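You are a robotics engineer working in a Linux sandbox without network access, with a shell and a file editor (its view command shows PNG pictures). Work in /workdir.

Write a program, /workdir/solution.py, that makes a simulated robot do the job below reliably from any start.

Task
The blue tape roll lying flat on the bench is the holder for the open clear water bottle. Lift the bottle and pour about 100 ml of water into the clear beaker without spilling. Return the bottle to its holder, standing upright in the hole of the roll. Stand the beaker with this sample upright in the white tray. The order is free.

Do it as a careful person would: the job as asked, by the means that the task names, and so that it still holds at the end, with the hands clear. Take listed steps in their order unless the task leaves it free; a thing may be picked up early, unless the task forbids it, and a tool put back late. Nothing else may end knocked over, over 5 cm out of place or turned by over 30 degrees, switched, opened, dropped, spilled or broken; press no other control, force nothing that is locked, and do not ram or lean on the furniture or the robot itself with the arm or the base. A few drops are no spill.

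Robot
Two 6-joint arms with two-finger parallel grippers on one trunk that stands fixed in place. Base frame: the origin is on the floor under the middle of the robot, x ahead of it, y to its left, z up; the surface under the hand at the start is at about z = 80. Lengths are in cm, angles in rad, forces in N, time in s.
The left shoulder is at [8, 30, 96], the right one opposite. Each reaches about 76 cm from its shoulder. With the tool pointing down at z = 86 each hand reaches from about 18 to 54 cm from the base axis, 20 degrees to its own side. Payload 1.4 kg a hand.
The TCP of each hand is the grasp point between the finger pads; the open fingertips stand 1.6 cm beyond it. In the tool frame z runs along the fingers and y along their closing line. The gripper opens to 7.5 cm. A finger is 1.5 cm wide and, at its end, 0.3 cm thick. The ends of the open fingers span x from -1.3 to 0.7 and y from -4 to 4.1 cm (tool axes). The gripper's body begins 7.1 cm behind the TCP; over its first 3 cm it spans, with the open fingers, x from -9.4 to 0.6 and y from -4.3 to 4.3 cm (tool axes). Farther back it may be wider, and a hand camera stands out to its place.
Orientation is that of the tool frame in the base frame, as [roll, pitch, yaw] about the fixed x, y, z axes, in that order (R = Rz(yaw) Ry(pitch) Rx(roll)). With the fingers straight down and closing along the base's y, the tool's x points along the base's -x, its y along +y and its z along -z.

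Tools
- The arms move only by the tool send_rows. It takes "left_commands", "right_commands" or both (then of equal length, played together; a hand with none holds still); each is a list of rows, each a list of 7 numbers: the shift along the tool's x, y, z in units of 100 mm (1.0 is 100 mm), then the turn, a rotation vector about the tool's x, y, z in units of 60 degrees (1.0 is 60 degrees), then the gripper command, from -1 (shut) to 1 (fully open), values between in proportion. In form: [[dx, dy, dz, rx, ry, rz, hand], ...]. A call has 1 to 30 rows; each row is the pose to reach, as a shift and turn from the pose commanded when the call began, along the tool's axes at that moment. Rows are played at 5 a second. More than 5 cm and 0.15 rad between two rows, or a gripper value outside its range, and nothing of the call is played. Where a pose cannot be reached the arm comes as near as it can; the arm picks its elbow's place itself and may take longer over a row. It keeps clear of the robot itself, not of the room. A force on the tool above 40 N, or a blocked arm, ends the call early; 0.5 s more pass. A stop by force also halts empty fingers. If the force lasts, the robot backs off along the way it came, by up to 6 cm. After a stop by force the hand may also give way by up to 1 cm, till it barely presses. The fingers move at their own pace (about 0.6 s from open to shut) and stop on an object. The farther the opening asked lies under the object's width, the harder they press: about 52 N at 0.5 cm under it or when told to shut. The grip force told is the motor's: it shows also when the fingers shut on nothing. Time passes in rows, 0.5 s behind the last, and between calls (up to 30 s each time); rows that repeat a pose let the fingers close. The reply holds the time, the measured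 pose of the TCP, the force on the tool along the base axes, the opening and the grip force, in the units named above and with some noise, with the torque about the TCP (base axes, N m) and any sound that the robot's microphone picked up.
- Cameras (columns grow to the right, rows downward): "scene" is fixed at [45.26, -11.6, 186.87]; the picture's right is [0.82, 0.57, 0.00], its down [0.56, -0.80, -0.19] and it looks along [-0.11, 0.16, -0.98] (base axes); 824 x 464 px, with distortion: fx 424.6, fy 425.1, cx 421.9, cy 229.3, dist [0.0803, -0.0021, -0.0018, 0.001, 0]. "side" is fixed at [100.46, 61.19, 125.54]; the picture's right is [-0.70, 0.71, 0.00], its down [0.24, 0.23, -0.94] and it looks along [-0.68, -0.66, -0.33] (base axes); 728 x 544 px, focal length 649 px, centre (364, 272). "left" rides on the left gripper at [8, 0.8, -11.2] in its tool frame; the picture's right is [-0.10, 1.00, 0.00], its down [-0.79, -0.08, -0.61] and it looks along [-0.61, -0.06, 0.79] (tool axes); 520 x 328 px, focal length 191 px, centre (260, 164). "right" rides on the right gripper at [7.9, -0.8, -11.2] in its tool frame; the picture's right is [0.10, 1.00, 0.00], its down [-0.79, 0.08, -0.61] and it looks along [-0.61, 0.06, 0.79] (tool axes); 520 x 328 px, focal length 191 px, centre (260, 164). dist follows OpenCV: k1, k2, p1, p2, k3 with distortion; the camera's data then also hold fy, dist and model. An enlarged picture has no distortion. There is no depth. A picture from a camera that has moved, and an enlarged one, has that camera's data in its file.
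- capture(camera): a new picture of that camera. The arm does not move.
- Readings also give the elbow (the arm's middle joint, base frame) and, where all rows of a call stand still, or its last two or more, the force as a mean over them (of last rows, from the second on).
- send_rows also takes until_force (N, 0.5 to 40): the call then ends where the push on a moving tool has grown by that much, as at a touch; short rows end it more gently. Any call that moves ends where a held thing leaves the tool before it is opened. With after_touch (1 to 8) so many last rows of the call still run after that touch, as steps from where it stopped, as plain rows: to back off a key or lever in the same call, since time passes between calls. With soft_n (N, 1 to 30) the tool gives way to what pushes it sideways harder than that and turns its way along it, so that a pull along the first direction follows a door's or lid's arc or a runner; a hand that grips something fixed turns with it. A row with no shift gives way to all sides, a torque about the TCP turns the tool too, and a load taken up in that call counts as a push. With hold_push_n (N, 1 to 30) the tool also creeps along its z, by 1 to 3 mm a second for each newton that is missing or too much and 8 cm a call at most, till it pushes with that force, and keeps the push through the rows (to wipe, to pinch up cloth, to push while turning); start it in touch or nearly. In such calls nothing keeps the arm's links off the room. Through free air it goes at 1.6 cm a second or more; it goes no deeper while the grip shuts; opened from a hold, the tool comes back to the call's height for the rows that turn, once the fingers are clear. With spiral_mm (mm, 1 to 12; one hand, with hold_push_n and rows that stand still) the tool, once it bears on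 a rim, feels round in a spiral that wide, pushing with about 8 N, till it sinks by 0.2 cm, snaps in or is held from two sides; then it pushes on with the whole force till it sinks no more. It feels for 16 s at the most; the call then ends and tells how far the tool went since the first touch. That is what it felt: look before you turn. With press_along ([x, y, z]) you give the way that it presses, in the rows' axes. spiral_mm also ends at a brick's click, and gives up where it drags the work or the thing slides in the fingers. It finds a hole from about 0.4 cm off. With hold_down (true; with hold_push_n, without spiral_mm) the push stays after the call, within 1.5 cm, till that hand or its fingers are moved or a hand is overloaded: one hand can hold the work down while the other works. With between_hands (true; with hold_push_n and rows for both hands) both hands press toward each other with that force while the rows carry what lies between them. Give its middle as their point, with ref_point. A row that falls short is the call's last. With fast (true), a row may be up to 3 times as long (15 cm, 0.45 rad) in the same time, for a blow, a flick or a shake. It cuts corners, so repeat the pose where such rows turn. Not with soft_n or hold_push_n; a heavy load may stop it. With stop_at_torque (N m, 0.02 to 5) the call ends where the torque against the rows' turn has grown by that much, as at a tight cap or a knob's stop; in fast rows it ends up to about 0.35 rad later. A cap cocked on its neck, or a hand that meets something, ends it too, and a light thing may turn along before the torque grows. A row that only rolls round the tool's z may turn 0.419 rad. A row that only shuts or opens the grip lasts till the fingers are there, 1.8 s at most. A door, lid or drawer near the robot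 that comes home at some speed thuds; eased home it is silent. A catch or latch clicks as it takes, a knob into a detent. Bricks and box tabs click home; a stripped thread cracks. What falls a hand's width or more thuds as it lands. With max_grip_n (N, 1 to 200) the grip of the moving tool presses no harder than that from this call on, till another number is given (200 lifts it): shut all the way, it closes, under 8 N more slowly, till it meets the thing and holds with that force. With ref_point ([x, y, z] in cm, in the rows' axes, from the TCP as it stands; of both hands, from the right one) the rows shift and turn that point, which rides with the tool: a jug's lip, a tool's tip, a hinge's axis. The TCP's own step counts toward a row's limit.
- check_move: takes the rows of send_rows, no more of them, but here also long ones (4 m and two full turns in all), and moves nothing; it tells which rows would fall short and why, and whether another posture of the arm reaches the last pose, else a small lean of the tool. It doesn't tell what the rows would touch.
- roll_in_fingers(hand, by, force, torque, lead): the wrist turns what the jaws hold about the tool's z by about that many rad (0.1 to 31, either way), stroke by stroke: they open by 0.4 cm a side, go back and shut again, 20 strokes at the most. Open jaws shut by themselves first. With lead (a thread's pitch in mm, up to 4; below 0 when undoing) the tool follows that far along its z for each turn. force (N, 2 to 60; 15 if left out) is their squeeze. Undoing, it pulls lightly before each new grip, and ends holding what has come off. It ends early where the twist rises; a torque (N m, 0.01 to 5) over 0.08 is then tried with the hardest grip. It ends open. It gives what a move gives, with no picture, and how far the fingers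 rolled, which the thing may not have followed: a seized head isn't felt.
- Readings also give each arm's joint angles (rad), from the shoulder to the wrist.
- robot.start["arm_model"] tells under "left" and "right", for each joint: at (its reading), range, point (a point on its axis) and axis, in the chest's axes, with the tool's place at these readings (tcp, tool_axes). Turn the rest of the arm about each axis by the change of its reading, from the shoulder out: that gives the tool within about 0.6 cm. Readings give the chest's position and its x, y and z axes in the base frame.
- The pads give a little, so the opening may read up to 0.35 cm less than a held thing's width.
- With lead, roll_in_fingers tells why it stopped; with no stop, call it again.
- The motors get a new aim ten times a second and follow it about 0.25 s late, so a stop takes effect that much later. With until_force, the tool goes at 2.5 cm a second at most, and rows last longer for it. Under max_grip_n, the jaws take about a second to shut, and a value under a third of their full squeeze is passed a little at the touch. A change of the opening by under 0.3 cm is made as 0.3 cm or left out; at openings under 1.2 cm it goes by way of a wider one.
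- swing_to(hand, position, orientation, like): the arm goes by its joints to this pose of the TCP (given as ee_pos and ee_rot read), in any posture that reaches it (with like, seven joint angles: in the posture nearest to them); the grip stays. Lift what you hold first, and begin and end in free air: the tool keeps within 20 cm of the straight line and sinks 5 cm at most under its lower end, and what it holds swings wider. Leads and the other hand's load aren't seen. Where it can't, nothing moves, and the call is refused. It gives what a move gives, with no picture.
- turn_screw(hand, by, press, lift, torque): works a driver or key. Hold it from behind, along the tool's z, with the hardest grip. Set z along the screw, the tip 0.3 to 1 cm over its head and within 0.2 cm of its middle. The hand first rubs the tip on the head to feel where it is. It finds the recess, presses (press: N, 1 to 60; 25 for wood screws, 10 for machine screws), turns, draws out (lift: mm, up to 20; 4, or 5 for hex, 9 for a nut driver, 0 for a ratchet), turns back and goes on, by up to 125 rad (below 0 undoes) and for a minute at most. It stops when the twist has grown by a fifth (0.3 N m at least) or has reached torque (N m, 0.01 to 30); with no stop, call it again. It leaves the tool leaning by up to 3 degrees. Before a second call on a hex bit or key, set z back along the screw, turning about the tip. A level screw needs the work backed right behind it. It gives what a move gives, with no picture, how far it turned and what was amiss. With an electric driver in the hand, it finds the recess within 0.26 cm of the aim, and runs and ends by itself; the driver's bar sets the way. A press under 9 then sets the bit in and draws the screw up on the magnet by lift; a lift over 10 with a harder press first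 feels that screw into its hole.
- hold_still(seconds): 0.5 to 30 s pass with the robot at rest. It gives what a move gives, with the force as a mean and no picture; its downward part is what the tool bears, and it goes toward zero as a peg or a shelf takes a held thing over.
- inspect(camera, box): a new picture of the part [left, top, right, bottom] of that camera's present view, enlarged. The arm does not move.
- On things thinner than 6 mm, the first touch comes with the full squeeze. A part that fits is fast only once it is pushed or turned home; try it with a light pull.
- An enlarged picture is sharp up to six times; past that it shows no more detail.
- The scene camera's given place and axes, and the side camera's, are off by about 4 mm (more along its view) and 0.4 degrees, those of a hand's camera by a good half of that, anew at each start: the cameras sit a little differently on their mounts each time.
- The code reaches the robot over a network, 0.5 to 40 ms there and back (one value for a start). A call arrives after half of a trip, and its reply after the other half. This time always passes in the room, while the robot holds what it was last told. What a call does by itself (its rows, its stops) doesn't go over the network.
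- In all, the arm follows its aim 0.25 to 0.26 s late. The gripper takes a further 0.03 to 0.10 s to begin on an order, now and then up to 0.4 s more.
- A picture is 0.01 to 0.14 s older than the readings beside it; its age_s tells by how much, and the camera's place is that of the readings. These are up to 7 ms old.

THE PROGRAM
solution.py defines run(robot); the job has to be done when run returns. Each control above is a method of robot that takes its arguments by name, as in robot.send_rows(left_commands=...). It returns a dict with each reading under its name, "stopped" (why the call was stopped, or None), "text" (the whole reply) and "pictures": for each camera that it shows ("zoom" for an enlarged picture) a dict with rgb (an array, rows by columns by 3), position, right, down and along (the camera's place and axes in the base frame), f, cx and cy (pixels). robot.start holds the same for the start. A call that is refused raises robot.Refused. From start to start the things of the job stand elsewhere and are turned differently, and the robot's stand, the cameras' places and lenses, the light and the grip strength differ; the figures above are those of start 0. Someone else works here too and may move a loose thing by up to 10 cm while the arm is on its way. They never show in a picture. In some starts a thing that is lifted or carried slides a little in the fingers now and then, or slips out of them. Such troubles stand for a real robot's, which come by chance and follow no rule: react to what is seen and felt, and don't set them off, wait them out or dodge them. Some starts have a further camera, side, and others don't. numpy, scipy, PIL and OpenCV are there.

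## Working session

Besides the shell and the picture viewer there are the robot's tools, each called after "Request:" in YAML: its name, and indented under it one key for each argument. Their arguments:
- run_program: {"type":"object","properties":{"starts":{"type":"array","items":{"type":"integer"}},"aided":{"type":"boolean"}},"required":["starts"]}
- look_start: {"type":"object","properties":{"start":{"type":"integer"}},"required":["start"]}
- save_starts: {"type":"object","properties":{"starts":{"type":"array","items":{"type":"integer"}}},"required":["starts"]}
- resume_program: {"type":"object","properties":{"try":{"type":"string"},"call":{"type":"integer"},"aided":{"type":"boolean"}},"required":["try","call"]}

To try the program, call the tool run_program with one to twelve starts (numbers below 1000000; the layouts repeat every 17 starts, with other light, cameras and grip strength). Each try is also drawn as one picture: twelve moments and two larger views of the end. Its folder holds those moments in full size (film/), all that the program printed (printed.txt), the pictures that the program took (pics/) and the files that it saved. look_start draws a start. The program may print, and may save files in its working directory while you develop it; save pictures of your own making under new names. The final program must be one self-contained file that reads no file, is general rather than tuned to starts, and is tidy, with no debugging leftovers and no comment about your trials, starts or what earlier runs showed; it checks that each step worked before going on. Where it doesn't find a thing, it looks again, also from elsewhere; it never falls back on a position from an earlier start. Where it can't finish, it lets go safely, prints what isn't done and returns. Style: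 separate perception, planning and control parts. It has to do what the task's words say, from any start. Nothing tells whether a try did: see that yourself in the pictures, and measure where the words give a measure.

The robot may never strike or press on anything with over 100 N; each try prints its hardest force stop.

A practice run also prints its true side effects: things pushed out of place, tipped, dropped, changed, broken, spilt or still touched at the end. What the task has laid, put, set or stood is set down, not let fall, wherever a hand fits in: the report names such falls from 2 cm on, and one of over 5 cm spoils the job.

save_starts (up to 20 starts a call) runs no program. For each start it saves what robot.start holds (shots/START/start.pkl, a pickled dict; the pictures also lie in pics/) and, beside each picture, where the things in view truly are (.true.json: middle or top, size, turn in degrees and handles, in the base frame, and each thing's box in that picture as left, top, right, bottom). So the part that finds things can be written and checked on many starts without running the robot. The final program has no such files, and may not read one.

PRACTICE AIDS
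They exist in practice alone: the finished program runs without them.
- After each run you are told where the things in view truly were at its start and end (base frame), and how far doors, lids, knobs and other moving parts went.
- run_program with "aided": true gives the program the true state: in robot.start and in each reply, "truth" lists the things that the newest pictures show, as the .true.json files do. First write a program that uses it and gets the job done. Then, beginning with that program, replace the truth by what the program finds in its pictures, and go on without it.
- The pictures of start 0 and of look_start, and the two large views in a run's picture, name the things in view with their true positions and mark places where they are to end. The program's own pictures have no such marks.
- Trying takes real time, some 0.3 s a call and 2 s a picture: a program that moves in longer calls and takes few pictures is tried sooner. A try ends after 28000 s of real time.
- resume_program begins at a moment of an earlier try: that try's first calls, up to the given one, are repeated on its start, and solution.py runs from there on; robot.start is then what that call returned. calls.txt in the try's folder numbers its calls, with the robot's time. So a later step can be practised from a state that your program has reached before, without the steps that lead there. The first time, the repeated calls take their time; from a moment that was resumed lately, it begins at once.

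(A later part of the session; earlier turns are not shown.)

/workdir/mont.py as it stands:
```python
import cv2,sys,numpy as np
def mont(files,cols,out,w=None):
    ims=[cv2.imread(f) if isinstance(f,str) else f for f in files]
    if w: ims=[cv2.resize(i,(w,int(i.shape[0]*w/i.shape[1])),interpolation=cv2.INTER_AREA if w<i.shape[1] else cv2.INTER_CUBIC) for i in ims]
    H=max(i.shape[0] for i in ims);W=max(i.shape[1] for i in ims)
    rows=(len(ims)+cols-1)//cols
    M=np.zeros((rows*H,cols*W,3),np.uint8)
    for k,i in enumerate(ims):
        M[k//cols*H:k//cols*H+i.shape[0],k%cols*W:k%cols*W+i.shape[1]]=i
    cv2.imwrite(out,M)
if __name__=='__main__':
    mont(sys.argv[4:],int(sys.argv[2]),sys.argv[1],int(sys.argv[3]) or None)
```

View /workdir/v/a.png

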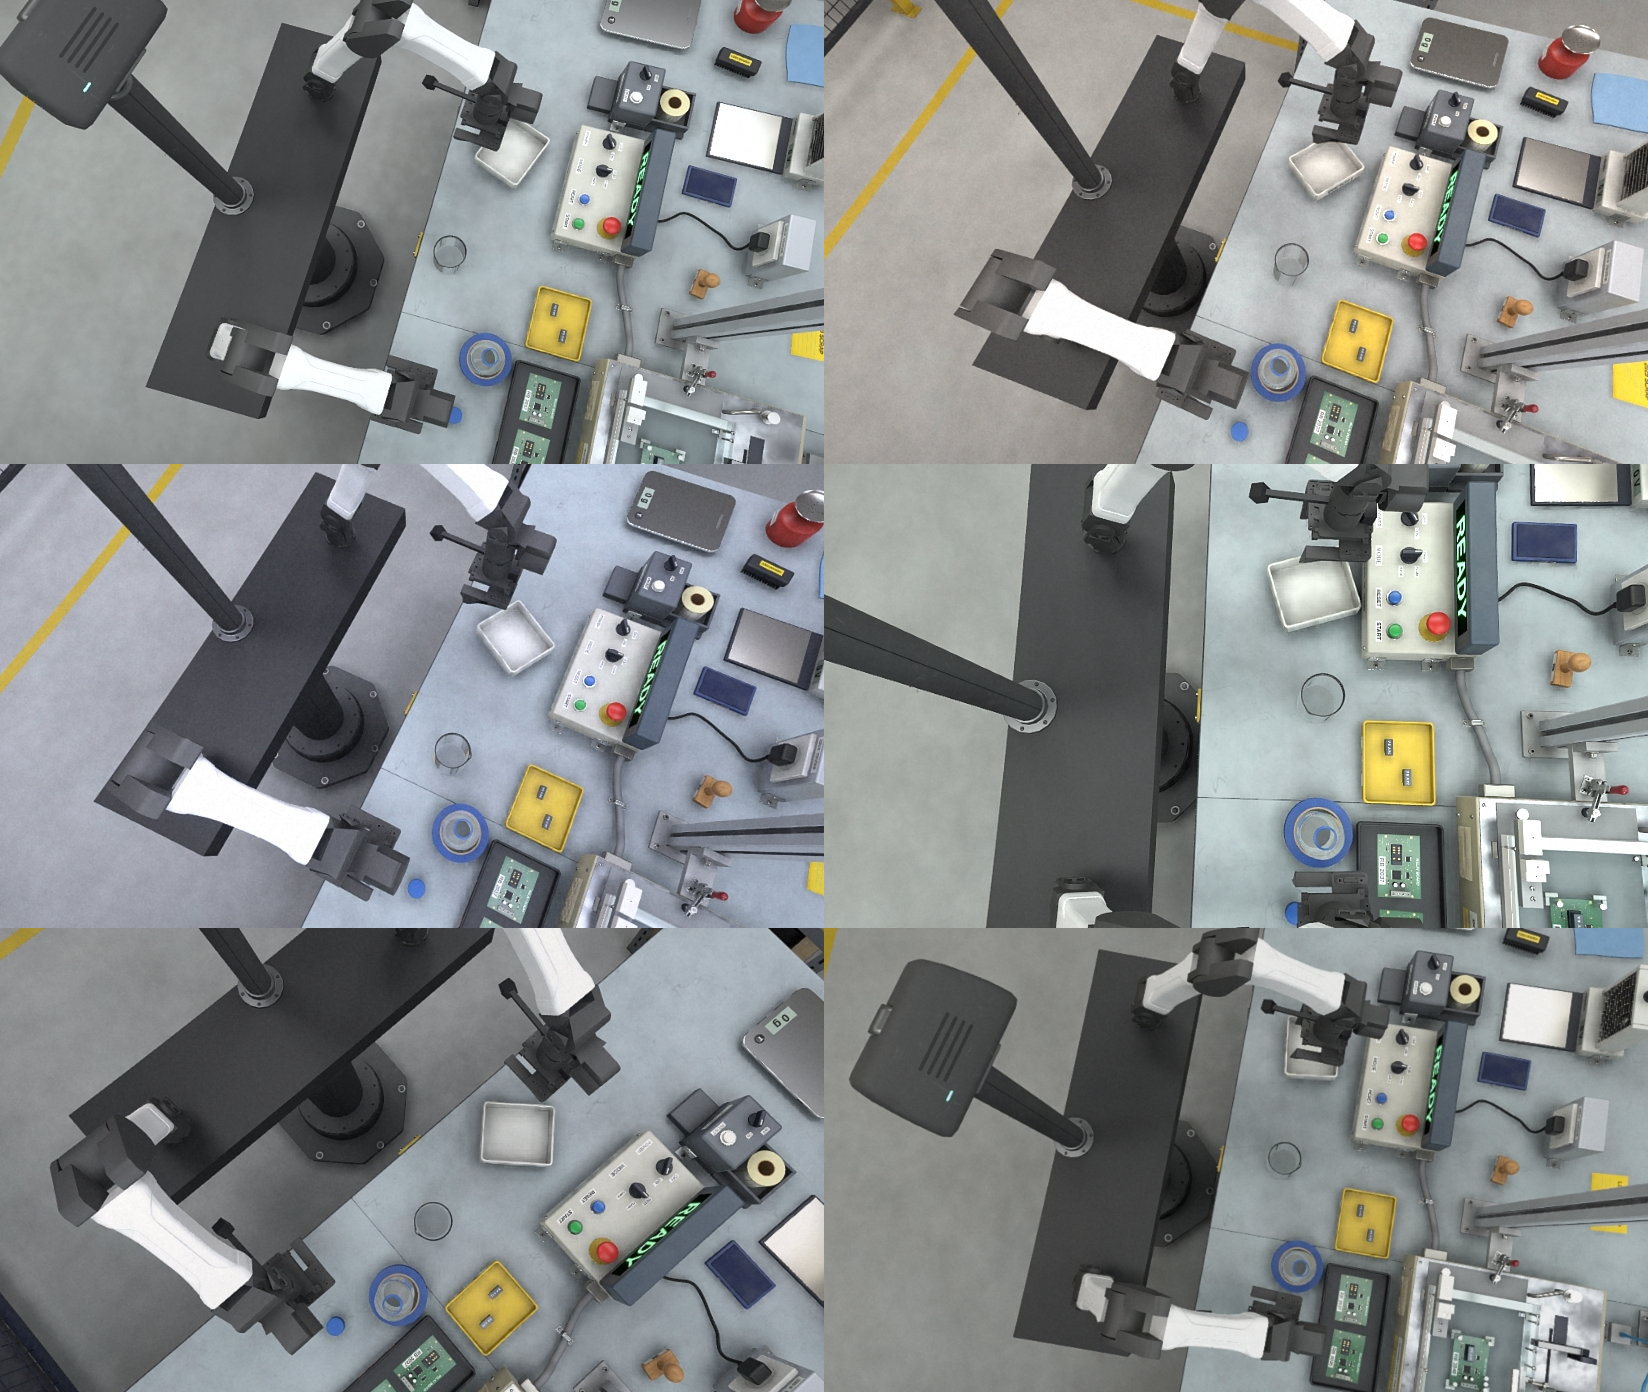

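View /workdir/v/b.png

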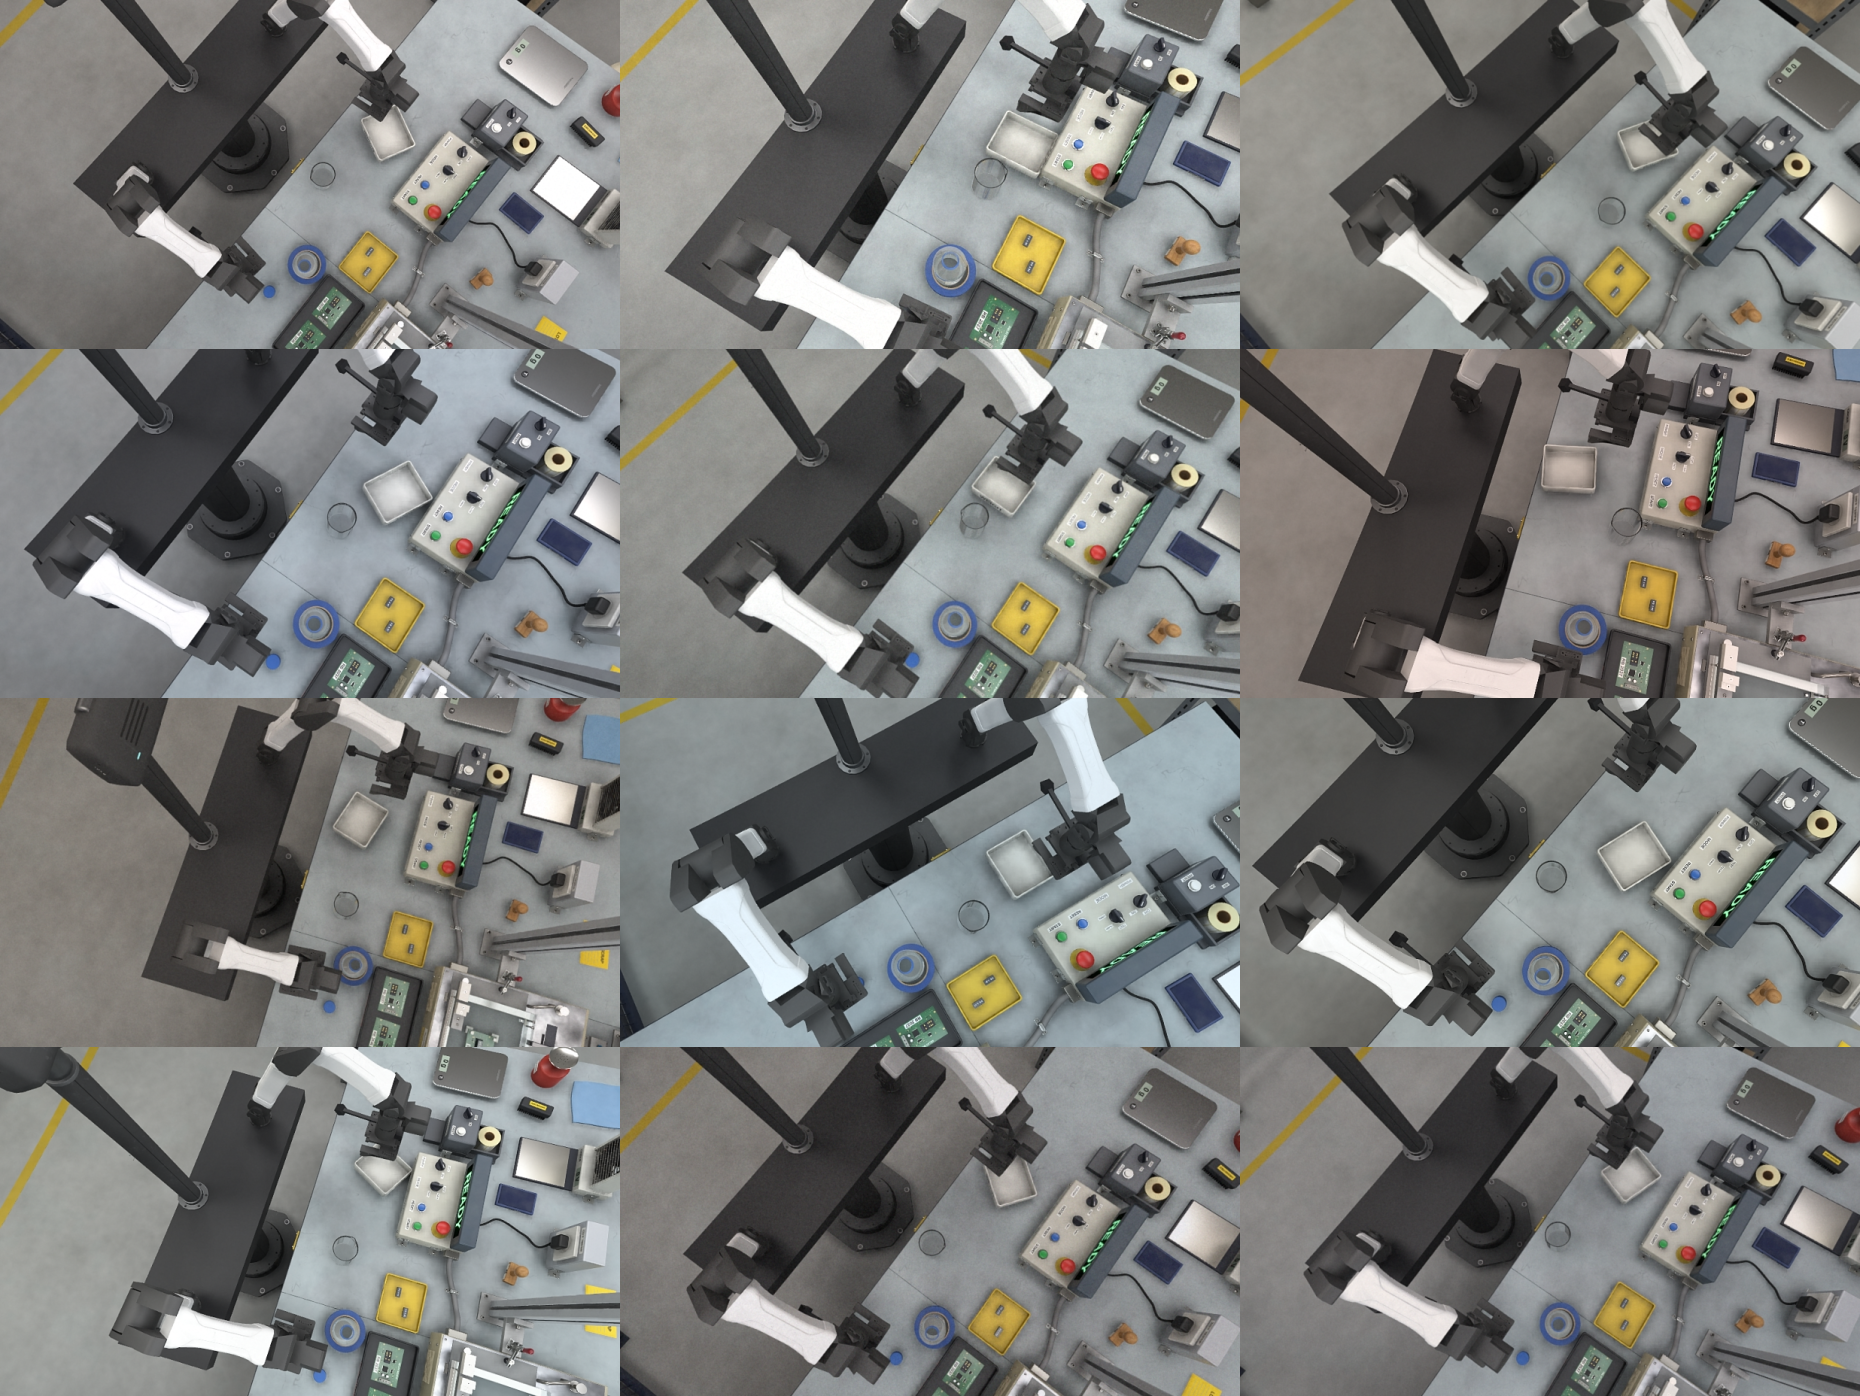

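```bash
cd /workdir; cat > crop.py <<'E'
import json,cv2,numpy as np
from mont import mont
ims=[];ims2=[]
for i in [0,1,2,3,4,5,7,8,12,14]:
    im=cv2.imread(f'shots/{i}/pics/000_side.png')
    for t in json.load(open(f'shots/{i}/pics/000_side.true.json'))['things']:
        if t['name'] in('rinse water bottle','lab beaker'):
            b=t['box'];c=((b[0]+b[2])//2,(b[1]+b[3])//2);h=int((b[3]-b[1])*.65)
            cr=cv2.getRectSubPix(im,(int(h*1.3),2*h),c)
            (ims if t['name'][0]=='r' else ims2).append(cv2.resize(cr,(300,460),interpolation=cv2.INTER_CUBIC))
mont(ims+ims2[:5],5,'v/a.png')
E
python3 crop.py
```

```text
(no output)
```

View /workdir/v/a.png

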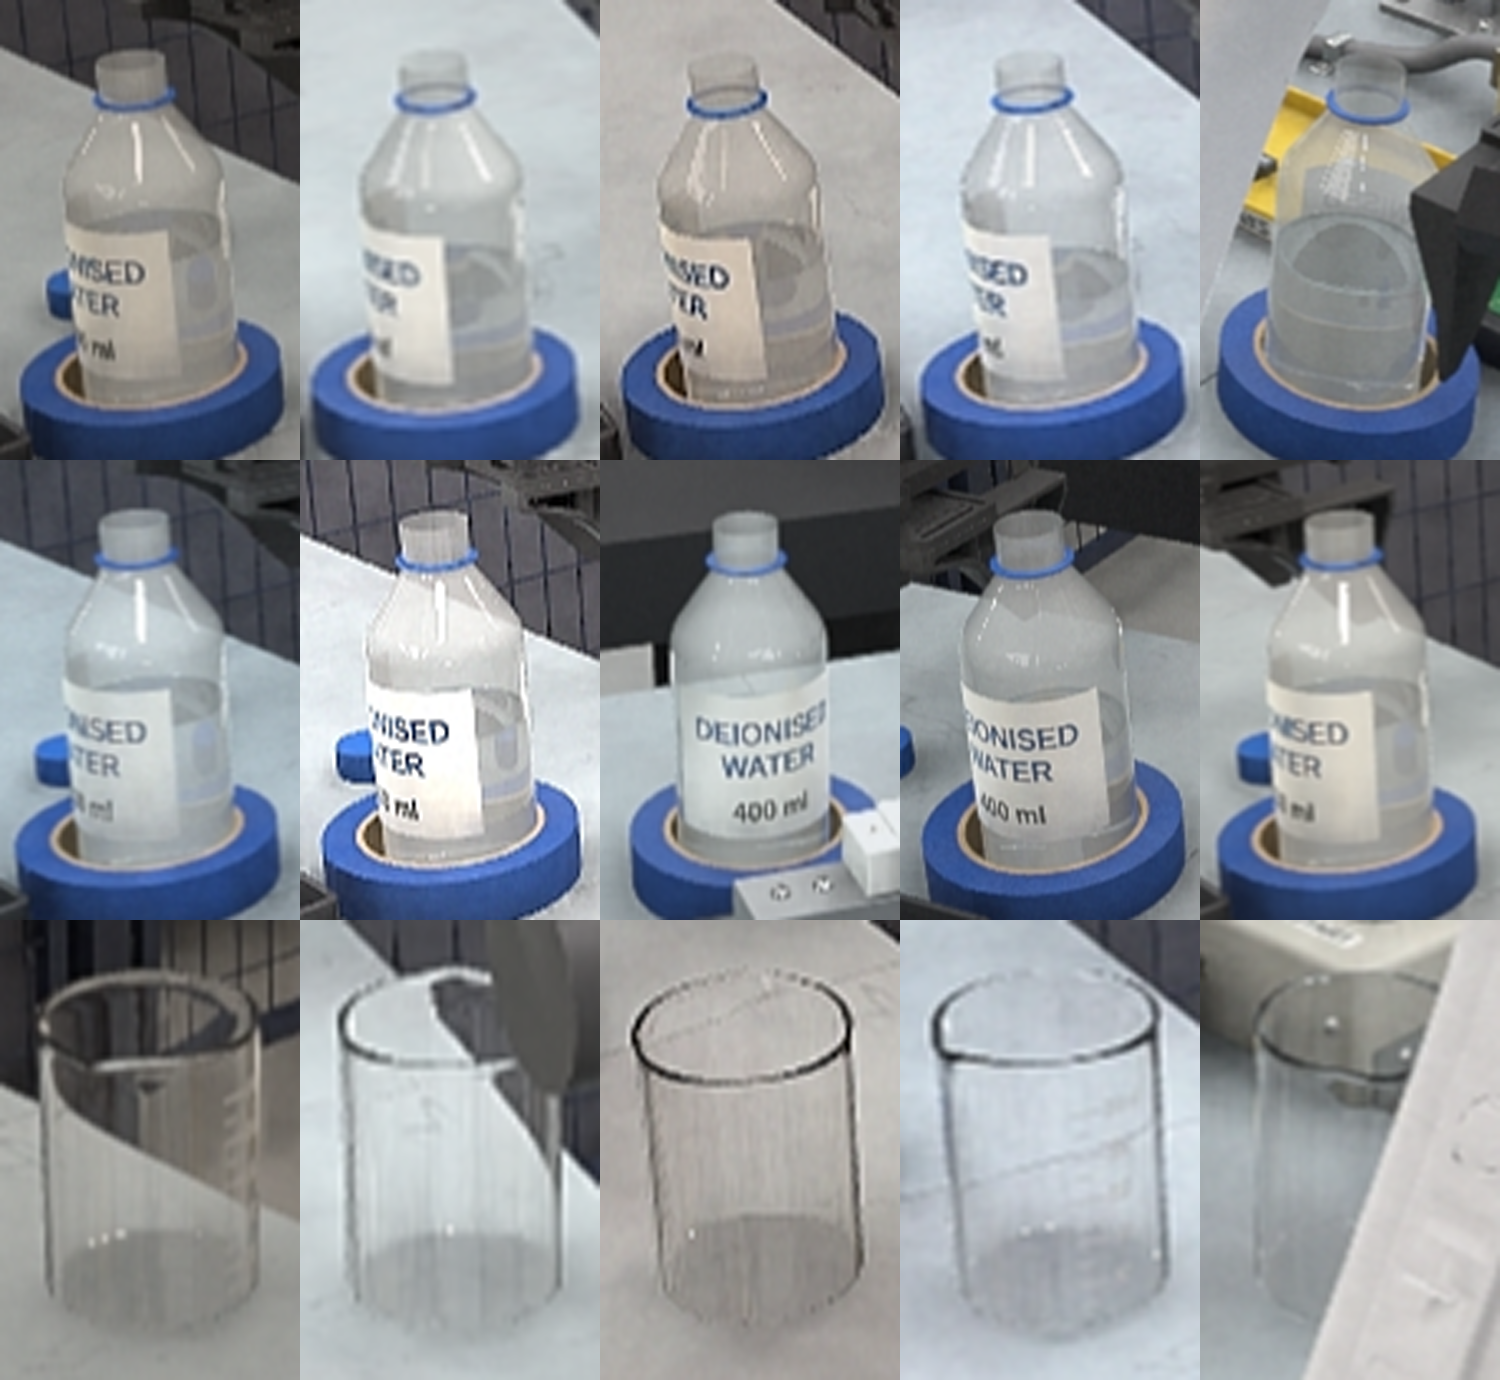

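```bash
cd /workdir; cat > kin.py <<'E'
import numpy as np,pickle
from scipy.spatial.transform import Rotation as Rot
from scipy.optimize import least_squares
class Kin:
    def __init__(s,m,chest=(0,0,96)):
        s.at=np.array(m['at']);s.rng=np.array(m['range']);s.pt=np.array(m['point'])+chest;s.ax=np.array(m['axis']);s.tcp=np.array(m['tcp'])+chest;s.R=np.array(m['tool_axes']).T
        s.idx=[0,1,3,4,5,6]
    def fk(s,q,all=False):
        R=np.eye(3);t=np.zeros(3);P=[];A=[]
        for i in s.idx:
            P.append(R@s.pt[i]+t);A.append(R@s.ax[i])
            Ri=Rot.from_rotvec(s.ax[i]/np.linalg.norm(s.ax[i])*(q[i]-s.at[i])).as_matrix()
            t=t+R@(s.pt[i]-Ri@s.pt[i]);R=R@Ri
        if all: return R@s.tcp+t,R@s.R,np.array(P),np.array(A)
        return R@s.tcp+t,R@s.R
    def ik(s,p,R,q0=None):
        q=np.array(s.at if q0 is None else q0,float)
        for it in range(100):
            pp,RR,P,A=s.fk(q,True)
            e=np.r_[p-pp,20*Rot.from_matrix(R@RR.T).as_rotvec()]
            if np.linalg.norm(e)<1e-2: break
            J=np.vstack([np.cross(A,pp-P).T,20*A.T])
            d=np.linalg.solve(J.T@J+1*np.eye(6),J.T@e);d*=min(1,.3/abs(d).max())
            q[s.idx]+=d;q=np.clip(q,s.rng[:,0],s.rng[:,1])
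        return q,np.linalg.norm(e)
def att(yaw,pitch,roll=0):
    z=np.array([np.cos(yaw)*np.cos(pitch),np.sin(yaw)*np.cos(pitch),-np.sin(pitch)]);y=np.array([-np.sin(yaw),np.cos(yaw),0]);x=np.cross(y,z)
    return np.c_[x,y,z]@Rot.from_rotvec([0,0,roll]).as_matrix()
if __name__=='__main__':
    s=pickle.load(open('shots/0/start.pkl','rb'));np.set_printoptions(precision=2,suppress=True,linewidth=150)
    K={h:Kin(s['arm_model'][h]) for h in('left','right')}
    r=np.radians
    for b in [(43,-19),(43,-14),(48,-24),(58,-19)]:
      for pitch in (15,25,35):
        for back in (0,7):
          for dy in (0,30):
            yaw=np.arctan2(b[1]+30,b[0]-6)+r(dy)
            p=np.array([b[0]-back*np.cos(yaw),b[1]-back*np.sin(yaw),88.5])
            q,e=K['right'].ik(p,att(yaw,r(pitch)))
            print(b,pitch,back,dy,q,round(e,2),K['right'].fk(q,True)[2][[2,3]].ravel())
E
python3 kin.py
```

```text
(43, -19) 15 0 0 [ 0.29  0.17  0.    2.8  -1.13  1.57 -0.  ] 0.0 [ 12.07 -28.19 122.05  21.85 -25.28  98.97]
(43, -19) 15 0 30 [ 0.01  0.21  0.    2.66 -0.94  0.8  -0.26] 0.0 [ 13.62 -29.95 121.8   25.84 -29.87  99.73]
(43, -19) 15 7 0 [ 0.29 -0.08  0.    3.05 -1.16  1.57 -0.  ] 0.77 [  5.98 -30.01 122.33  15.48 -27.17  99.13]
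(43, -19) 15 7 30 [-0.22  0.05  0.    2.81 -0.81  0.59 -0.41] 0.0 [  9.28 -30.74 122.37  21.53 -33.47 100.48]
(43, -19) 25 0 0 [ 0.29  0.04  0.    2.67 -0.7   1.57  0.  ] 0.0 [  8.86 -29.15 122.39  23.91 -24.67 102.64]
(43, -19) 25 0 30 [ 0.05  0.11  0.    2.54 -0.5   0.89 -0.38] 0.0 [ 10.83 -29.76 122.25  27.71 -28.9  103.52]
(43, -19) 25 7 0 [ 0.29 -0.28  0.    2.92 -0.64  1.57  0.  ] 0.0 [  1.04 -31.48 121.41  17.2  -26.66 102.65]
(43, -19) 25 7 30 [-0.16 -0.07  0.    2.68 -0.35  0.73 -0.55] 0.0 [  6.13 -30.02 122.34  23.47 -32.77 104.22]
(43, -19) 35 0 0 [ 0.29  0.01  0.    2.51 -0.34  1.57  0.  ] 0.0 [  8.28 -29.32 122.4   26.56 -23.88 105.89]
(43, -19) 35 0 30 [ 0.1   0.09  0.    2.39 -0.16  1.01 -0.46] 0.0 [ 10.27 -29.57 122.3   29.97 -27.59 106.67]
(43, -19) 35 7 0 [ 0.29 -0.29  0.    2.76 -0.29  1.57  0.  ] 0.0 [  0.71 -31.57 121.31  19.85 -25.87 105.89]
(43, -19) 35 7 30 [-0.09 -0.09  0.    2.55 -0.04  0.87 -0.63] 0.01 [  5.54 -29.96 122.29  25.66 -31.7  107.17]
(43, -14) 15 0 0 [ 0.41  0.21  0.    2.73 -1.11  1.57 -0.  ] 0.0 [ 12.92 -27.01 121.82  22.74 -22.75  98.97]
(43, -14) 15 0 30 [ 0.14  0.26  0.    2.59 -0.92  0.82 -0.26] 0.0 [ 14.73 -28.75 121.51  27.26 -26.95  99.69]
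(43, -14) 15 7 0 [ 0.41 -0.    0.    3.01 -1.17  1.57 -0.  ] 0.0 [  7.74 -29.25 122.4   16.32 -25.53  98.97]
(43, -14) 15 7 30 [-0.07  0.11  0.    2.75 -0.83  0.62 -0.38] 0.0 [ 10.84 -30.32 122.25  23.31 -31.15 100.34]
(43, -14) 25 0 0 [ 0.41  0.1   0.    2.61 -0.7   1.57 -0.  ] 0.0 [ 10.18 -28.19 122.28  24.72 -21.9  102.64]
(43, -14) 25 0 30 [ 0.18  0.16  0.    2.47 -0.5   0.91 -0.37] 0.0 [ 12.19 -28.85 122.05  28.99 -25.73 103.49]
(43, -14) 25 7 0 [ 0.41 -0.18  0.    2.87 -0.68  1.57  0.  ] 0.0 [  3.4  -31.13 121.96  18.3  -24.67 102.65]
(43, -14) 25 7 30 [-0.01 -0.01  0.    2.63 -0.38  0.75 -0.53] 0.0 [  7.78 -30.02 122.4   25.15 -30.16 104.11]
(43, -14) 35 0 0 [ 0.41  0.08  0.    2.44 -0.34  1.57  0.  ] 0.0 [  9.69 -28.4  122.33  27.25 -20.8  105.89]
(43, -14) 35 0 30 [ 0.23  0.15  0.    2.33 -0.16  1.01 -0.45] 0.0 [ 11.68 -28.67 122.12  31.07 -24.14 106.64]
(43, -14) 35 7 0 [ 0.41 -0.2   0.    2.7  -0.31  1.57  0.  ] 0.0 [  2.9  -31.34 121.85  20.83 -23.58 105.89]
(43, -14) 35 7 30 [ 0.06 -0.03  0.    2.49 -0.06  0.89 -0.6 ] 0.01 [  7.19 -29.93 122.39  27.22 -28.8  107.1 ]
(48, -24) 15 0 0 [ 0.14  0.27  0.    2.65 -1.08  1.57 -0.  ] 0.01 [ 14.86 -28.73 121.47  26.15 -27.11  98.97]
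(48, -24) 15 0 30 [-0.11  0.32  0.    2.51 -0.9   0.83 -0.25] 0.0 [ 16.16 -31.08 121.09  29.37 -32.47  99.65]
(48, -24) 15 7 0 [ 0.14  0.07  0.    2.92 -1.16  1.57 -0.  ] 0.0 [  9.81 -29.46 122.34  19.23 -28.1   98.97]
(48, -24) 15 7 30 [-0.3   0.17  0.    2.68 -0.85  0.66 -0.35] 0.0 [ 12.24 -31.9  122.01  24.35 -35.58 100.19]
(48, -24) 25 0 0 [ 0.14  0.17  0.    2.52 -0.68  1.57 -0.  ] 0.0 [ 12.32 -29.1  122.04  28.29 -26.81 102.64]
(48, -24) 25 0 30 [-0.07  0.23  0.    2.39 -0.49  0.92 -0.36] 0.0 [ 13.99 -30.55 121.71  31.36 -31.72 103.45]
(48, -24) 25 7 0 [ 0.14 -0.09  0.    2.79 -0.7   1.57  0.  ] 0.0 [  5.7  -30.04 122.3   21.36 -27.8  102.65]
(48, -24) 25 7 30 [-0.24  0.06  0.    2.56 -0.41  0.77 -0.5 ] 0.01 [  9.59 -30.89 122.35  26.39 -35.05 103.99]
(48, -24) 35 0 0 [ 0.14  0.15  0.    2.36 -0.33  1.57  0.  ] 0.0 [ 11.89 -29.16 122.11  31.02 -26.42 105.89]
(48, -24) 35 0 30 [-0.03  0.22  0.    2.24 -0.15  1.02 -0.44] 0.01 [ 13.65 -30.2  121.79  33.8  -30.7  106.61]
(48, -24) 35 7 0 [ 0.14 -0.11  0.    2.63 -0.33  1.57  0.  ] 0.0 [  5.07 -30.13 122.24  24.09 -27.41 105.89]
(48, -24) 35 7 30 [-0.18  0.04  0.    2.42 -0.08  0.91 -0.58] 0.01 [  9.1  -30.58 122.38  28.78 -34.23 107.02]
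(58, -19) 15 0 0 [ 0.21  0.53  0.    2.18 -0.88  1.57 -0.  ] 0.0 [ 21.08 -26.81 118.74  36.41 -23.56  98.97]
(58, -19) 15 0 30 [ 0.03  0.59  0.    2.04 -0.72  0.89 -0.22] 0.0 [ 22.69 -29.58 117.93  39.92 -29.14  99.51]
(58, -19) 15 7 0 [ 0.21  0.36  0.    2.49 -1.02  1.57 -0.  ] 0.0 [ 17.05 -27.66 120.71  29.56 -25.01  98.97]
(58, -19) 15 7 30 [-0.1   0.45  0.    2.27 -0.77  0.77 -0.28] 0.01 [ 19.49 -31.38 119.74  34.86 -32.94  99.8 ]
(58, -19) 25 0 0 [ 0.21  0.49  0.    2.05 -0.53  1.57 -0.  ] 0.0 [ 20.02 -27.03 119.35  38.52 -23.11 102.64]
(58, -19) 25 0 30 [ 0.05  0.55  0.    1.91 -0.35  0.96 -0.33] 0.0 [ 21.74 -29.19 118.53  41.84 -28.15 103.32]
(58, -19) 25 7 0 [ 0.21  0.28  0.    2.37 -0.64  1.57 -0.  ] 0.0 [ 15.13 -28.07 121.37  31.67 -24.56 102.64]
(58, -19) 25 7 30 [-0.07  0.39  0.    2.15 -0.38  0.86 -0.41] 0.0 [ 18.04 -30.82 120.41  36.84 -32.08 103.63]
(58, -19) 35 0 0 [ 0.21  0.5   0.    1.87 -0.19  1.57 -0.  ] 0.0 [ 20.26 -26.98 119.21  41.22 -22.54 105.89]
(58, -19) 35 0 30 [ 0.08  0.56  0.    1.74 -0.01  1.05 -0.41] 0.0 [ 22.   -28.69 118.35  44.21 -26.86 106.53]
(58, -19) 35 7 0 [ 0.21  0.27  0.    2.2  -0.29  1.57 -0.  ] 0.0 [ 14.93 -28.11 121.42  34.37 -23.99 105.89]
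(58, -19) 35 7 30 [-0.03  0.39  0.    1.99 -0.04  0.97 -0.5 ] 0.0 [ 18.01 -30.34 120.43  39.22 -30.94 106.78]
```

```bash
cd /workdir; cat > base.py <<'E'
import numpy as np, cv2, pickle, time
from scipy.spatial.transform import Rotation as Rot
r=np.radians
def att(yaw,pitch,roll=0):
    z=np.array([np.cos(yaw)*np.cos(pitch),np.sin(yaw)*np.cos(pitch),-np.sin(pitch)]);y=np.array([-np.sin(yaw),np.cos(yaw),0]);x=np.cross(y,z)
    return np.c_[x,y,z]@Rot.from_rotvec([0,0,roll]).as_matrix()
class X:
    def __init__(s,robot):
        s.robot=robot;s.last=robot.start;s.log=[];s.cmd={h:s.pose(h) for h in('left','right')};s.grip={'left':1,'right':1};s.n=0
        s.rec('start',robot.start)
    def pose(s,h):
        return np.array(s.last[h+'_ee_pos']),Rot.from_euler('xyz',s.last[h+'_ee_rot']).as_matrix()
    def rec(s,tag,rep,keep=False):
        if 'left_ee_pos' in rep: s.last=rep
        d={k:v for k,v in rep.items() if k!='pictures'}
        d['tag']=tag
        if keep:
            d['pictures']={}
            for c,p in rep['pictures'].items():
                d['pictures'][c]={k:v for k,v in p.items() if k!='rgb'}
                d['pictures'][c]['file']=f'x{len(s.log):03d}_{tag}_{c}.png'
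                cv2.imwrite(d['pictures'][c]['file'],p['rgb'][:,:,::-1])
        s.log.append(d);return rep
    def save(s): pickle.dump(s.log,open('log.pkl','wb'))
    def move(s,h,p,R=None,grip=None,step=3,turn=.12,hold=0,**kw):
        p0,R0=s.cmd[h];p=np.array(p,float)
        if R is None:R=R0
        if grip is not None:s.grip[h]=grip
        rv=Rot.from_matrix(R0.T@R).as_rotvec();d=R0.T@(p-p0)
        n=int(max(1,np.ceil(np.linalg.norm(d)/step),np.ceil(np.linalg.norm(rv)/turn)))
        if n+hold>30:
            s.move(h,(p+p0)/2,R0@Rot.from_rotvec(rv/2).as_matrix(),None,step,turn,0,**kw);return s.move(h,p,R,None,step,turn,hold,**kw)
        rows=[[*(d*k/n/10),*(rv*k/n/r(60)),s.grip[h]] for k in range(1,n+1)];rows+=[rows[-1]]*hold
        t=time.time()
        rep=s.robot.send_rows(**{h+'_commands':[[float(v) for v in x] for x in rows]},**kw)
        s.cmd[h]=(p,R);s.rec('move_'+h,rep)
        pm,Rm=s.pose(h)
        print(h,'cmd',p.round(2),'err',(pm-p).round(2),np.degrees(Rot.from_matrix(Rm@R.T).as_rotvec()).round(2),'F',rep[h+'_contact_force'],'open',rep[h+'_opening'],rep[h+'_finger_force'],'stop',rep['stopped'],'t',rep['time'],'pics',list(rep.get('pictures',{})),round(time.time()-t,2))
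        return rep
    def cap(s,c,tag='cap'):
        return s.rec(tag,s.robot.capture(camera=c),True)
    def zoom(s,c,box,tag='zoom'):
        return s.rec(tag+'_'+c,s.robot.inspect(camera=c,box=[int(v) for v in box]),True)
def proj(cam,P):
    d=np.array(P,float)-cam['position'];z=d@cam['along']
    return np.stack([cam['cx']+cam['f']*(d@cam['right'])/z,cam['cy']+cam['f']*(d@cam['down'])/z],-1)
def thing(rep,n):
    for t in rep['truth']:
        if t['name']==n and 'centre' in t: return t
E
cat > e1.py <<'E'
def run(robot):
    x=X(robot);s=robot.start
    print(type(s['truth']),str(s['truth'])[:600])
    b=np.array(thing(s,'rinse water bottle')['centre']);k=np.array(thing(s,'lab beaker')['centre'])
    rep=x.move('right',[37,-32,104]);print(rep['text'],list(rep))
    x.move('left',[37,30,104])
    yaw=np.arctan2(b[1]+30,b[0]-6);u=np.array([np.cos(yaw),np.sin(yaw),0])
    g=np.array([b[0],b[1],88.5]);R=att(yaw,r(22))
    x.move('right',g-8*u+[0,0,12],R);x.move('right',g-8*u)
    rep=x.cap('right');print(rep['text'],list(rep),rep.get('truth'))
    rep=x.zoom('right',[180,60,340,260]);print(rep['text'],{a:(v if a!='rgb' else v.shape) for a,v in rep['pictures']['zoom'].items()},rep.get('truth'))
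    yl=np.arctan2(k[1]-30,k[0]-6);ul=np.array([np.cos(yl),np.sin(yl),0])
    gl=np.array([k[0],k[1],86]);Rl=att(yl,r(45))
    x.move('left',gl-10*ul+[0,0,12],Rl);x.move('left',gl-10*ul)
    x.cap('left');x.zoom('left',[190,90,330,230])
    rep=x.cap('scene');cam=rep['pictures']['scene']
    for P in (b,k):
        c=proj(cam,P);rep=x.zoom('scene',[c[0]-60,c[1]-45,c[0]+60,c[1]+45])
        print({a:(v if a!='rgb' else v.shape) for a,v in rep['pictures']['zoom'].items()})
    x.cap('side')
    x.move('right',g-5.5*u);x.cap('right')
    x.save()
E
cat base.py e1.py > solution.py
```

```text
(no output)
```

Request:
run_program:
  starts: [0]
  aided: true

```text
start 0: the program ran to its end; ended at 12 s after 16 calls; force stops 0; side effects: none; picture: runs/002_start0/film.png
truly, at the start (base frame, cm): rinse water bottle middle [58.0, -19.0, 88.4], turned 90.0 degrees; lab beaker middle [44.6, -1.1, 84.7], turned -160.0 degrees; masking tape middle [58.5, -19.0, 81.2], turned 90.0 degrees; weighing tray top [51.1, 27.9, 80.4], turned 143.0 degrees; weighing tray middle [51.1, 27.9, 81.7], turned 143.0 degrees; lid middle [55.0, -32.0, 80.8], turned 90.0 degrees; reset button middle [70.5, 20.5, 86.0], slid to -0.0 (shut 0.0, open 0.4); rework tray middle [72.0, -30.0, 81.1], turned 90.0 degrees; mode dial middle [73.0, 28.0, 86.4], turned to 0.0 degrees (shut 0.0, open 120.0); empty-socket board middle [72.0, -24.0, 81.0], turned 90.0 degrees; tester power switch middle [73.0, 34.8, 86.4], turned to 60.0 degrees (shut 0.0, open 60.0); empty-socket board middle [72.0, -36.0, 81.0], turned 88.0 degrees; start button middle [70.5, 14.7, 86.0], slid to -0.0 (shut 0.0, open 0.4); print button middle [75.8, 45.7, 89.0], slid to -0.0 (shut 0.0, open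 0.4); emergency stop button middle [77.0, 15.5, 87.8], slid to 0.0 (shut 0.0, open 0.8); plug-in relay middle [73.5, -9.5, 81.0], turned 90.0 degrees
truly, at the end (base frame, cm): rinse water bottle middle [58.0, -19.0, 88.4], turned 90.0 degrees; lab beaker middle [44.6, -1.1, 84.7], turned -160.0 degrees; masking tape middle [58.5, -19.0, 81.2], turned 90.0 degrees; weighing tray top [51.1, 27.9, 80.4], turned 143.0 degrees; lid middle [55.0, -32.0, 80.8], turned 90.0 degrees; empty-socket board middle [72.0, -24.0, 81.0], turned 90.0 degrees; rework tray middle [72.0, -30.0, 81.1], turned 90.0 degrees; plug-in relay middle [73.5, -9.5, 81.0], turned 90.0 degrees; relay tray middle [72.0, -7.0, 80.9], turned 90.0 degrees; plug-in relay middle [70.5, -4.5, 81.0], turned 90.0 degrees; empty-socket board middle [72.0, -36.0, 81.0], turned 88.0 degrees; weighing tray middle [51.1, 27.9, 81.7], turned 143.0 degrees; start button middle [70.5, 14.7, 86.0], slid to -0.0 (shut 0.0, open 0.4); reset button middle [70.5, 20.5, 86.0], slid to -0.0 (shut 0.0, open 0.4); emergency stop button middle [77.0, 15.5, 87.8], slid to 0.0 (shut 0.0, open 0.8); mode dial middle [73.0, 28.0, 86.4], turned to 0.0 degrees (shut 0.0, open 120.0)
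truly, parts that move: reset button slides from 0 (shut) to 4 (open) mm: -0 at the start, -0 to -0 on the way, -0 at the end; mode dial turns from 0 (shut) to 120 (open) degrees: 0 at the start, 0 to 0 on the way, 0 at the end; tester power switch turns from 0 (shut) to 60 (open) degrees: 60 at the start, 60 to 60 on the way, 60 at the end; start button slides from 0 (shut) to 4 (open) mm: -0 at the start, -0 to -0 on the way, -0 at the end; print button slides from 0 (shut) to 4 (open) mm: -0 at the start, -0 to -0 on the way, -0 at the end; emergency stop button slides from 0 (shut) to 8 (open) mm: 0 at the start, 0 to 0 on the way, 0 at the end; printer switch turns from 0 (shut) to 60 (open) degrees: 60 at the start, 60 to 60 on the way, 60 at the end
: [80.4, 81.5]}, {'name': 'rework tray', 'centre': [72.0, -30.0, 81.1], 'size': [26.0, 14.0, 2.2], 'yaw': 90.0, 'tilt': 0, 'foot_top_z': [80.0, 82.2]}, {'name': 'weighing tray', 'centre': [51.1, 27.9, 81.7], 'size': [14.0, 12.0, 3.5], 'yaw': 143.0, 'tilt': 0, 'foot_top_z': [80.0, 83.5]}, {'name': 'plug-in relay', 'centre': [73.5, -9.5, 81.0], 'size': [2.8, 1.2, 1.2], 'yaw': 90.0, 'tilt': 0, 'foot_top_z': [80.4, 81.6]}, {'name': 'relay tray', 'centre': [72.0, -7.0, 80.9], 'size': [14.0, 12.0, 1.8], 'yaw': 90.0, 'tilt': 0, 'foot_top_z': [80.0, 81.8]}, {'name': 'plug-in relay', 'centre': [70.5, -4.5, 81.0], 'size': [2.8, 1.2, 1.2], 'yaw': 90.0, 'tilt': 0, 'foot_top_z': [80.4, 81.6]}, {'name': 'empty-socket board', 'centre': [72.0, -36.0, 81.0], 'size': [10.0, 7.0, 1.2], 'yaw': 88.0, 'tilt': 0, 'foot_top_z': [80.4, 81.5]}, {'name': 'reset button', 'centre': [70.5, 20.5, 86.0], 'handles': [[70.5, 20.5, 86.5]], 'moves': 'slides', 'axis': [0.0, 0.0, -1.0], 'now': -0.0, 'shut_open': [0.0, 0.4]}, {'name': 'mode dial', 'centre':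 [73.0, 28.0, 86.4], 'handles': [[73.0, 28.0, 86.9]], 'moves': 'turns', 'axis': [0.0, 0.0, -1.0], 'pivot': [73.0, 28.0, 85.5], 'now': 0.0, 'shut_open': [0.0, 120.0]}, {'name': 'tester power switch', 'centre': [73.0, 34.8, 86.4], 'handles': [[73.0, 34.8, 86.9]], 'moves': 'turns', 'axis': [0.0, 0.0, -1.0], 'pivot': [73.0, 34.8, 85.5], 'now': 60.0, 'shut_open': [0.0, 60.0]}, {'name': 'start button', 'centre': [70.5, 14.7, 86.0], 'handles': [[70.5, 14.7, 86.5]], 'moves': 'slides', 'axis': [0.0, 0.0, -1.0], 'now': -0.0, 'shut_open': [0.0, 0.4]}]
left cmd [36.81  5.17 98.  ] err [ 0.1  -0.15 -1.73] [-0.23  0.07  0.15] F [0.4, 0.8, 0.6] open 7.51 0.1 stop None t 9.8 pics [] 2.31
left cmd [36.81  5.17 86.  ] err [ 0.45 -0.19 -1.62] [-0.4  -0.46  0.13] F [-0.2, -1.0, 3.3] open 7.51 0.1 stop None t 11.1 pics [] 1.48
{'position': array([ 45.26, -11.6 , 186.87]), 'right': array([0.8195, 0.5731, 0.    ]), 'down': array([ 0.5625, -0.8043, -0.1918]), 'along': array([-0.1099,  0.1572, -0.9814]), 'f': 2218.0, 'cx': 271.8, 'cy': -511.8, 'age_s': 0.045, 'rgb': (460, 824, 3)}
{'position': array([ 45.26, -11.6 , 186.87]), 'right': array([0.8195, 0.5731, 0.    ]), 'down': array([ 0.5625, -0.8043, -0.1918]), 'along': array([-0.1099,  0.1572, -0.9814]), 'f': 2178.5, 'cx': 299.3, 'cy': 1.6, 'age_s': 0.042, 'rgb': (460, 824, 3)}
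right cmd [ 52.62 -20.14  88.5 ] err [ 0.14  0.16 -1.42] [ 0.28 -0.65  0.19] F [-4.6, -1.6, 1.8] open 7.51 0.0 stop None t 11.9 pics [] 1.15
```

```bash
cd /workdir; ls runs/002_start0 runs/002_start0/*/; cut -c1-420 runs/002_start0/printed.txt; cat runs/002_start0/calls.txt | cut -c1-200
```

```text
runs/002_start0:
calls.txt
film
film.png
log.pkl
pics
printed.txt
solution.py
x005_cap_right.png
x006_zoom_right_zoom.png
x009_cap_left.png
x010_zoom_left_zoom.png
x011_cap_scene.png
x012_zoom_scene_zoom.png
x013_zoom_scene_zoom.png
x014_cap_side.png
x016_cap_right.png

runs/002_start0/film/:
00_0s.png
01_0s.png
02_6s.png
03_6s.png
04_6s.png
05_6s.png
06_11s.png
07_11s.png
08_11s.png
09_11s.png
10_12s.png
11_12s.png

runs/002_start0/pics/:
000_left.json
000_left.png
000_right.json
000_right.png
000_scene.json
000_scene.png
000_side.json
000_side.png
006_right.json
006_right.png
007_zoom.json
007_zoom.png
010_left.json
010_left.png
011_zoom.json
011_zoom.png
012_scene.json
012_scene.png
013_zoom.json
013_zoom.png
014_zoom.json
014_zoom.png
015_side.json
015_side.png
017_right.json
017_right.png
<class 'list'> [{'name': 'rinse water bottle', 'centre': [58.0, -19.0, 88.4], 'size': [6.8, 6.8, 16.8], 'yaw': 90.0, 'tilt': 0, 'foot_top_z': [80.0, 96.8]}, {'name': 'lab beaker', 'centre': [44.6, -1.1, 84.7], 'size': [7.5, 7.1, 9.5], 'yaw': -160.0, 'tilt': 0, 'foot_top_z': [80.0, 89.5]}, {'name': 'masking tape', 'centre': [58.5, -19.0, 81.2], 'size': [11.2, 11.2, 2.5], 'yaw': 90.0, 'tilt': 0, 'foot_top_z': [80.0, 82
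right cmd [ 37. -32. 104.] err [ 0.21  0.34 -2.47] [-0.01  0.92 -0.06] F [-3.3, 1.0, -4.4] open 7.51 0.0 stop None t 1.8 pics [] 2.12
time: 1.8
left_ee_pos: [39.78, 29.94, 88.59]
left_ee_rot: [3.133, 0.003, 3.131]
left_contact_force: [-0.3, 0.6, 0.2]
left_ft_torque: [0.01, -0.02, -0.01]
left_opening: 7.51
left_finger_force: 0.0
left_joint angles: [0.005, 0.464, 0.0, 1.625, 1.047, 1.58, -0.003]
left_elbow: [19.78, 29.9, 119.58]
right_ee_pos: [37.21, -31.66, 101.53]
right_ee_rot: [3.135, -0.012, -3.136]
right_contact_force: [-3.3, 1.0, -4.4]
right_ft_torque: [-0.05, -0.05, -0.01]
right_opening: 7.51
right_finger_force: 0.0
right_joint angles: [-0.049, 0.356, 0.0, 1.265, 1.534, 1.564, -0.054]
right_elbow: [17.21, -30.5, 120.7]
right hand out of reach, approached as far as the arm can: row 6 (row 6: joint 4 at its end (1 is at the shoulder); short by 1.9 cm and 0.0 rad)
right joints allow a turn about the tool's z of: [2.094, -2.094]
chest position: [0.0, -0.0, 95.98]
chest axes: [[1.0, 0.0, 0.0], [0.0, 1.0, 0.0], [0.0, 0.0, 1.0]] ['stopped', 'text', 'time', 'left_ee_pos', 'left_ee_rot', 'left_contact_force', 'left_ft_torque', 'left_opening', 'left_finger_force', 'left_joint angles', 'left_elbow', 'right_ee_pos', 'right_ee_rot', 'right_contact_force', 'right_ft_torque', 'right_opening', 'right_finger_force', 'right_joint angles', 'right_elbow', 'right hand out of reach, approached
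left cmd [ 37.  30. 104.] err [ 0.11  0.   -2.45] [ 0.01  0.86 -0.  ] F [1.4, 0.1, -2.3] open 7.51 0.0 stop None t 3.5 pics [] 1.77
right cmd [ 50.17 -20.66 100.5 ] err [ 0.33  0.22 -1.22] [ 0.28 -0.65  0.19] F [-1.1, -1.1, 4.0] open 7.51 0.0 stop None t 6.1 pics [] 2.89
right cmd [ 50.17 -20.66  88.5 ] err [ 0.46  0.22 -1.23] [ 0.28 -0.65  0.07] F [0.5, 0.4, 4.1] open 7.51 0.0 stop None t 7.4 pics [] 2.28
taken ['stopped', 'text', 'taken', 'truth', 'pictures'] [{'name': 'rinse water bottle', 'centre': [58.0, -19.0, 88.4], 'size': [6.8, 6.8, 16.8], 'yaw': 90.0, 'tilt': 0, 'foot_top_z': [80.0, 96.8]}, {'name': 'lab beaker', 'centre': [44.6, -1.1, 84.7], 'size': [7.5, 7.1, 9.5], 'yaw': -160.0, 'tilt': 0, 'foot_top_z': [80.0, 89.5]}, {'name': 'masking tape', 'centre': [58.5, -19.0, 81.2], 'size': [11.2, 11.2, 2.5], 'yaw':
1.64 times; it has an f, cx and cy of its own {'position': array([ 37.77, -24.08,  83.79]), 'right': array([-0.2442,  0.9656, -0.0891]), 'down': array([-0.2927,  0.0143,  0.9562]), 'along': array([0.9245, 0.2596, 0.2791]), 'f': 312.8, 'cx': 260.0, 'cy': 170.6, 'age_s': 0.023, 'rgb': (328, 520, 3)} [{'name': 'rinse water bottle', 'centre': [58.0, -19.0, 88.4], 'size': [6.8, 6.8, 16.8], 'yaw': 90.0, 'tilt': 0, 'foot_to
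left cmd [36.81  5.17 98.  ] err [ 0.1  -0.15 -1.73] [-0.23  0.07  0.15] F [0.4, 0.8, 0.6] open 7.51 0.1 stop None t 9.8 pics [] 2.31
left cmd [36.81  5.17 86.  ] err [ 0.45 -0.19 -1.62] [-0.4  -0.46  0.13] F [-0.2, -1.0, 3.3] open 7.51 0.1 stop None t 11.1 pics [] 1.48
{'position': array([ 45.26, -11.6 , 186.87]), 'right': array([0.8195, 0.5731, 0.    ]), 'down': array([ 0.5625, -0.8043, -0.1918]), 'along': array([-0.1099,  0.1572, -0.9814]), 'f': 2218.0, 'cx': 271.8, 'cy': -511.8, 'age_s': 0.045, 'rgb': (460, 824, 3)}
{'position': array([ 45.26, -11.6 , 186.87]), 'right': array([0.8195, 0.5731, 0.    ]), 'down': array([ 0.5625, -0.8043, -0.1918]), 'along': array([-0.1099,  0.1572, -0.9814]), 'f': 2178.5, 'cx': 299.3, 'cy': 1.6, 'age_s': 0.042, 'rgb': (460, 824, 3)}
right cmd [ 52.62 -20.14  88.5 ] err [ 0.14  0.16 -1.42] [ 0.28 -0.65  0.19] F [-4.6, -1.6, 1.8] open 7.51 0.0 stop None t 11.9 pics [] 1.15
1 1.8 s send_rows
2 3.5 s send_rows
3 6.1 s send_rows
4 7.4 s send_rows
5 7.4 s capture
6 7.4 s inspect
7 9.8 s send_rows
8 11.1 s send_rows
9 11.1 s capture
10 11.1 s inspect
11 11.1 s capture
12 11.1 s inspect
13 11.2 s inspect
14 11.2 s capture
15 11.9 s send_rows
16 11.9 s capture
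```

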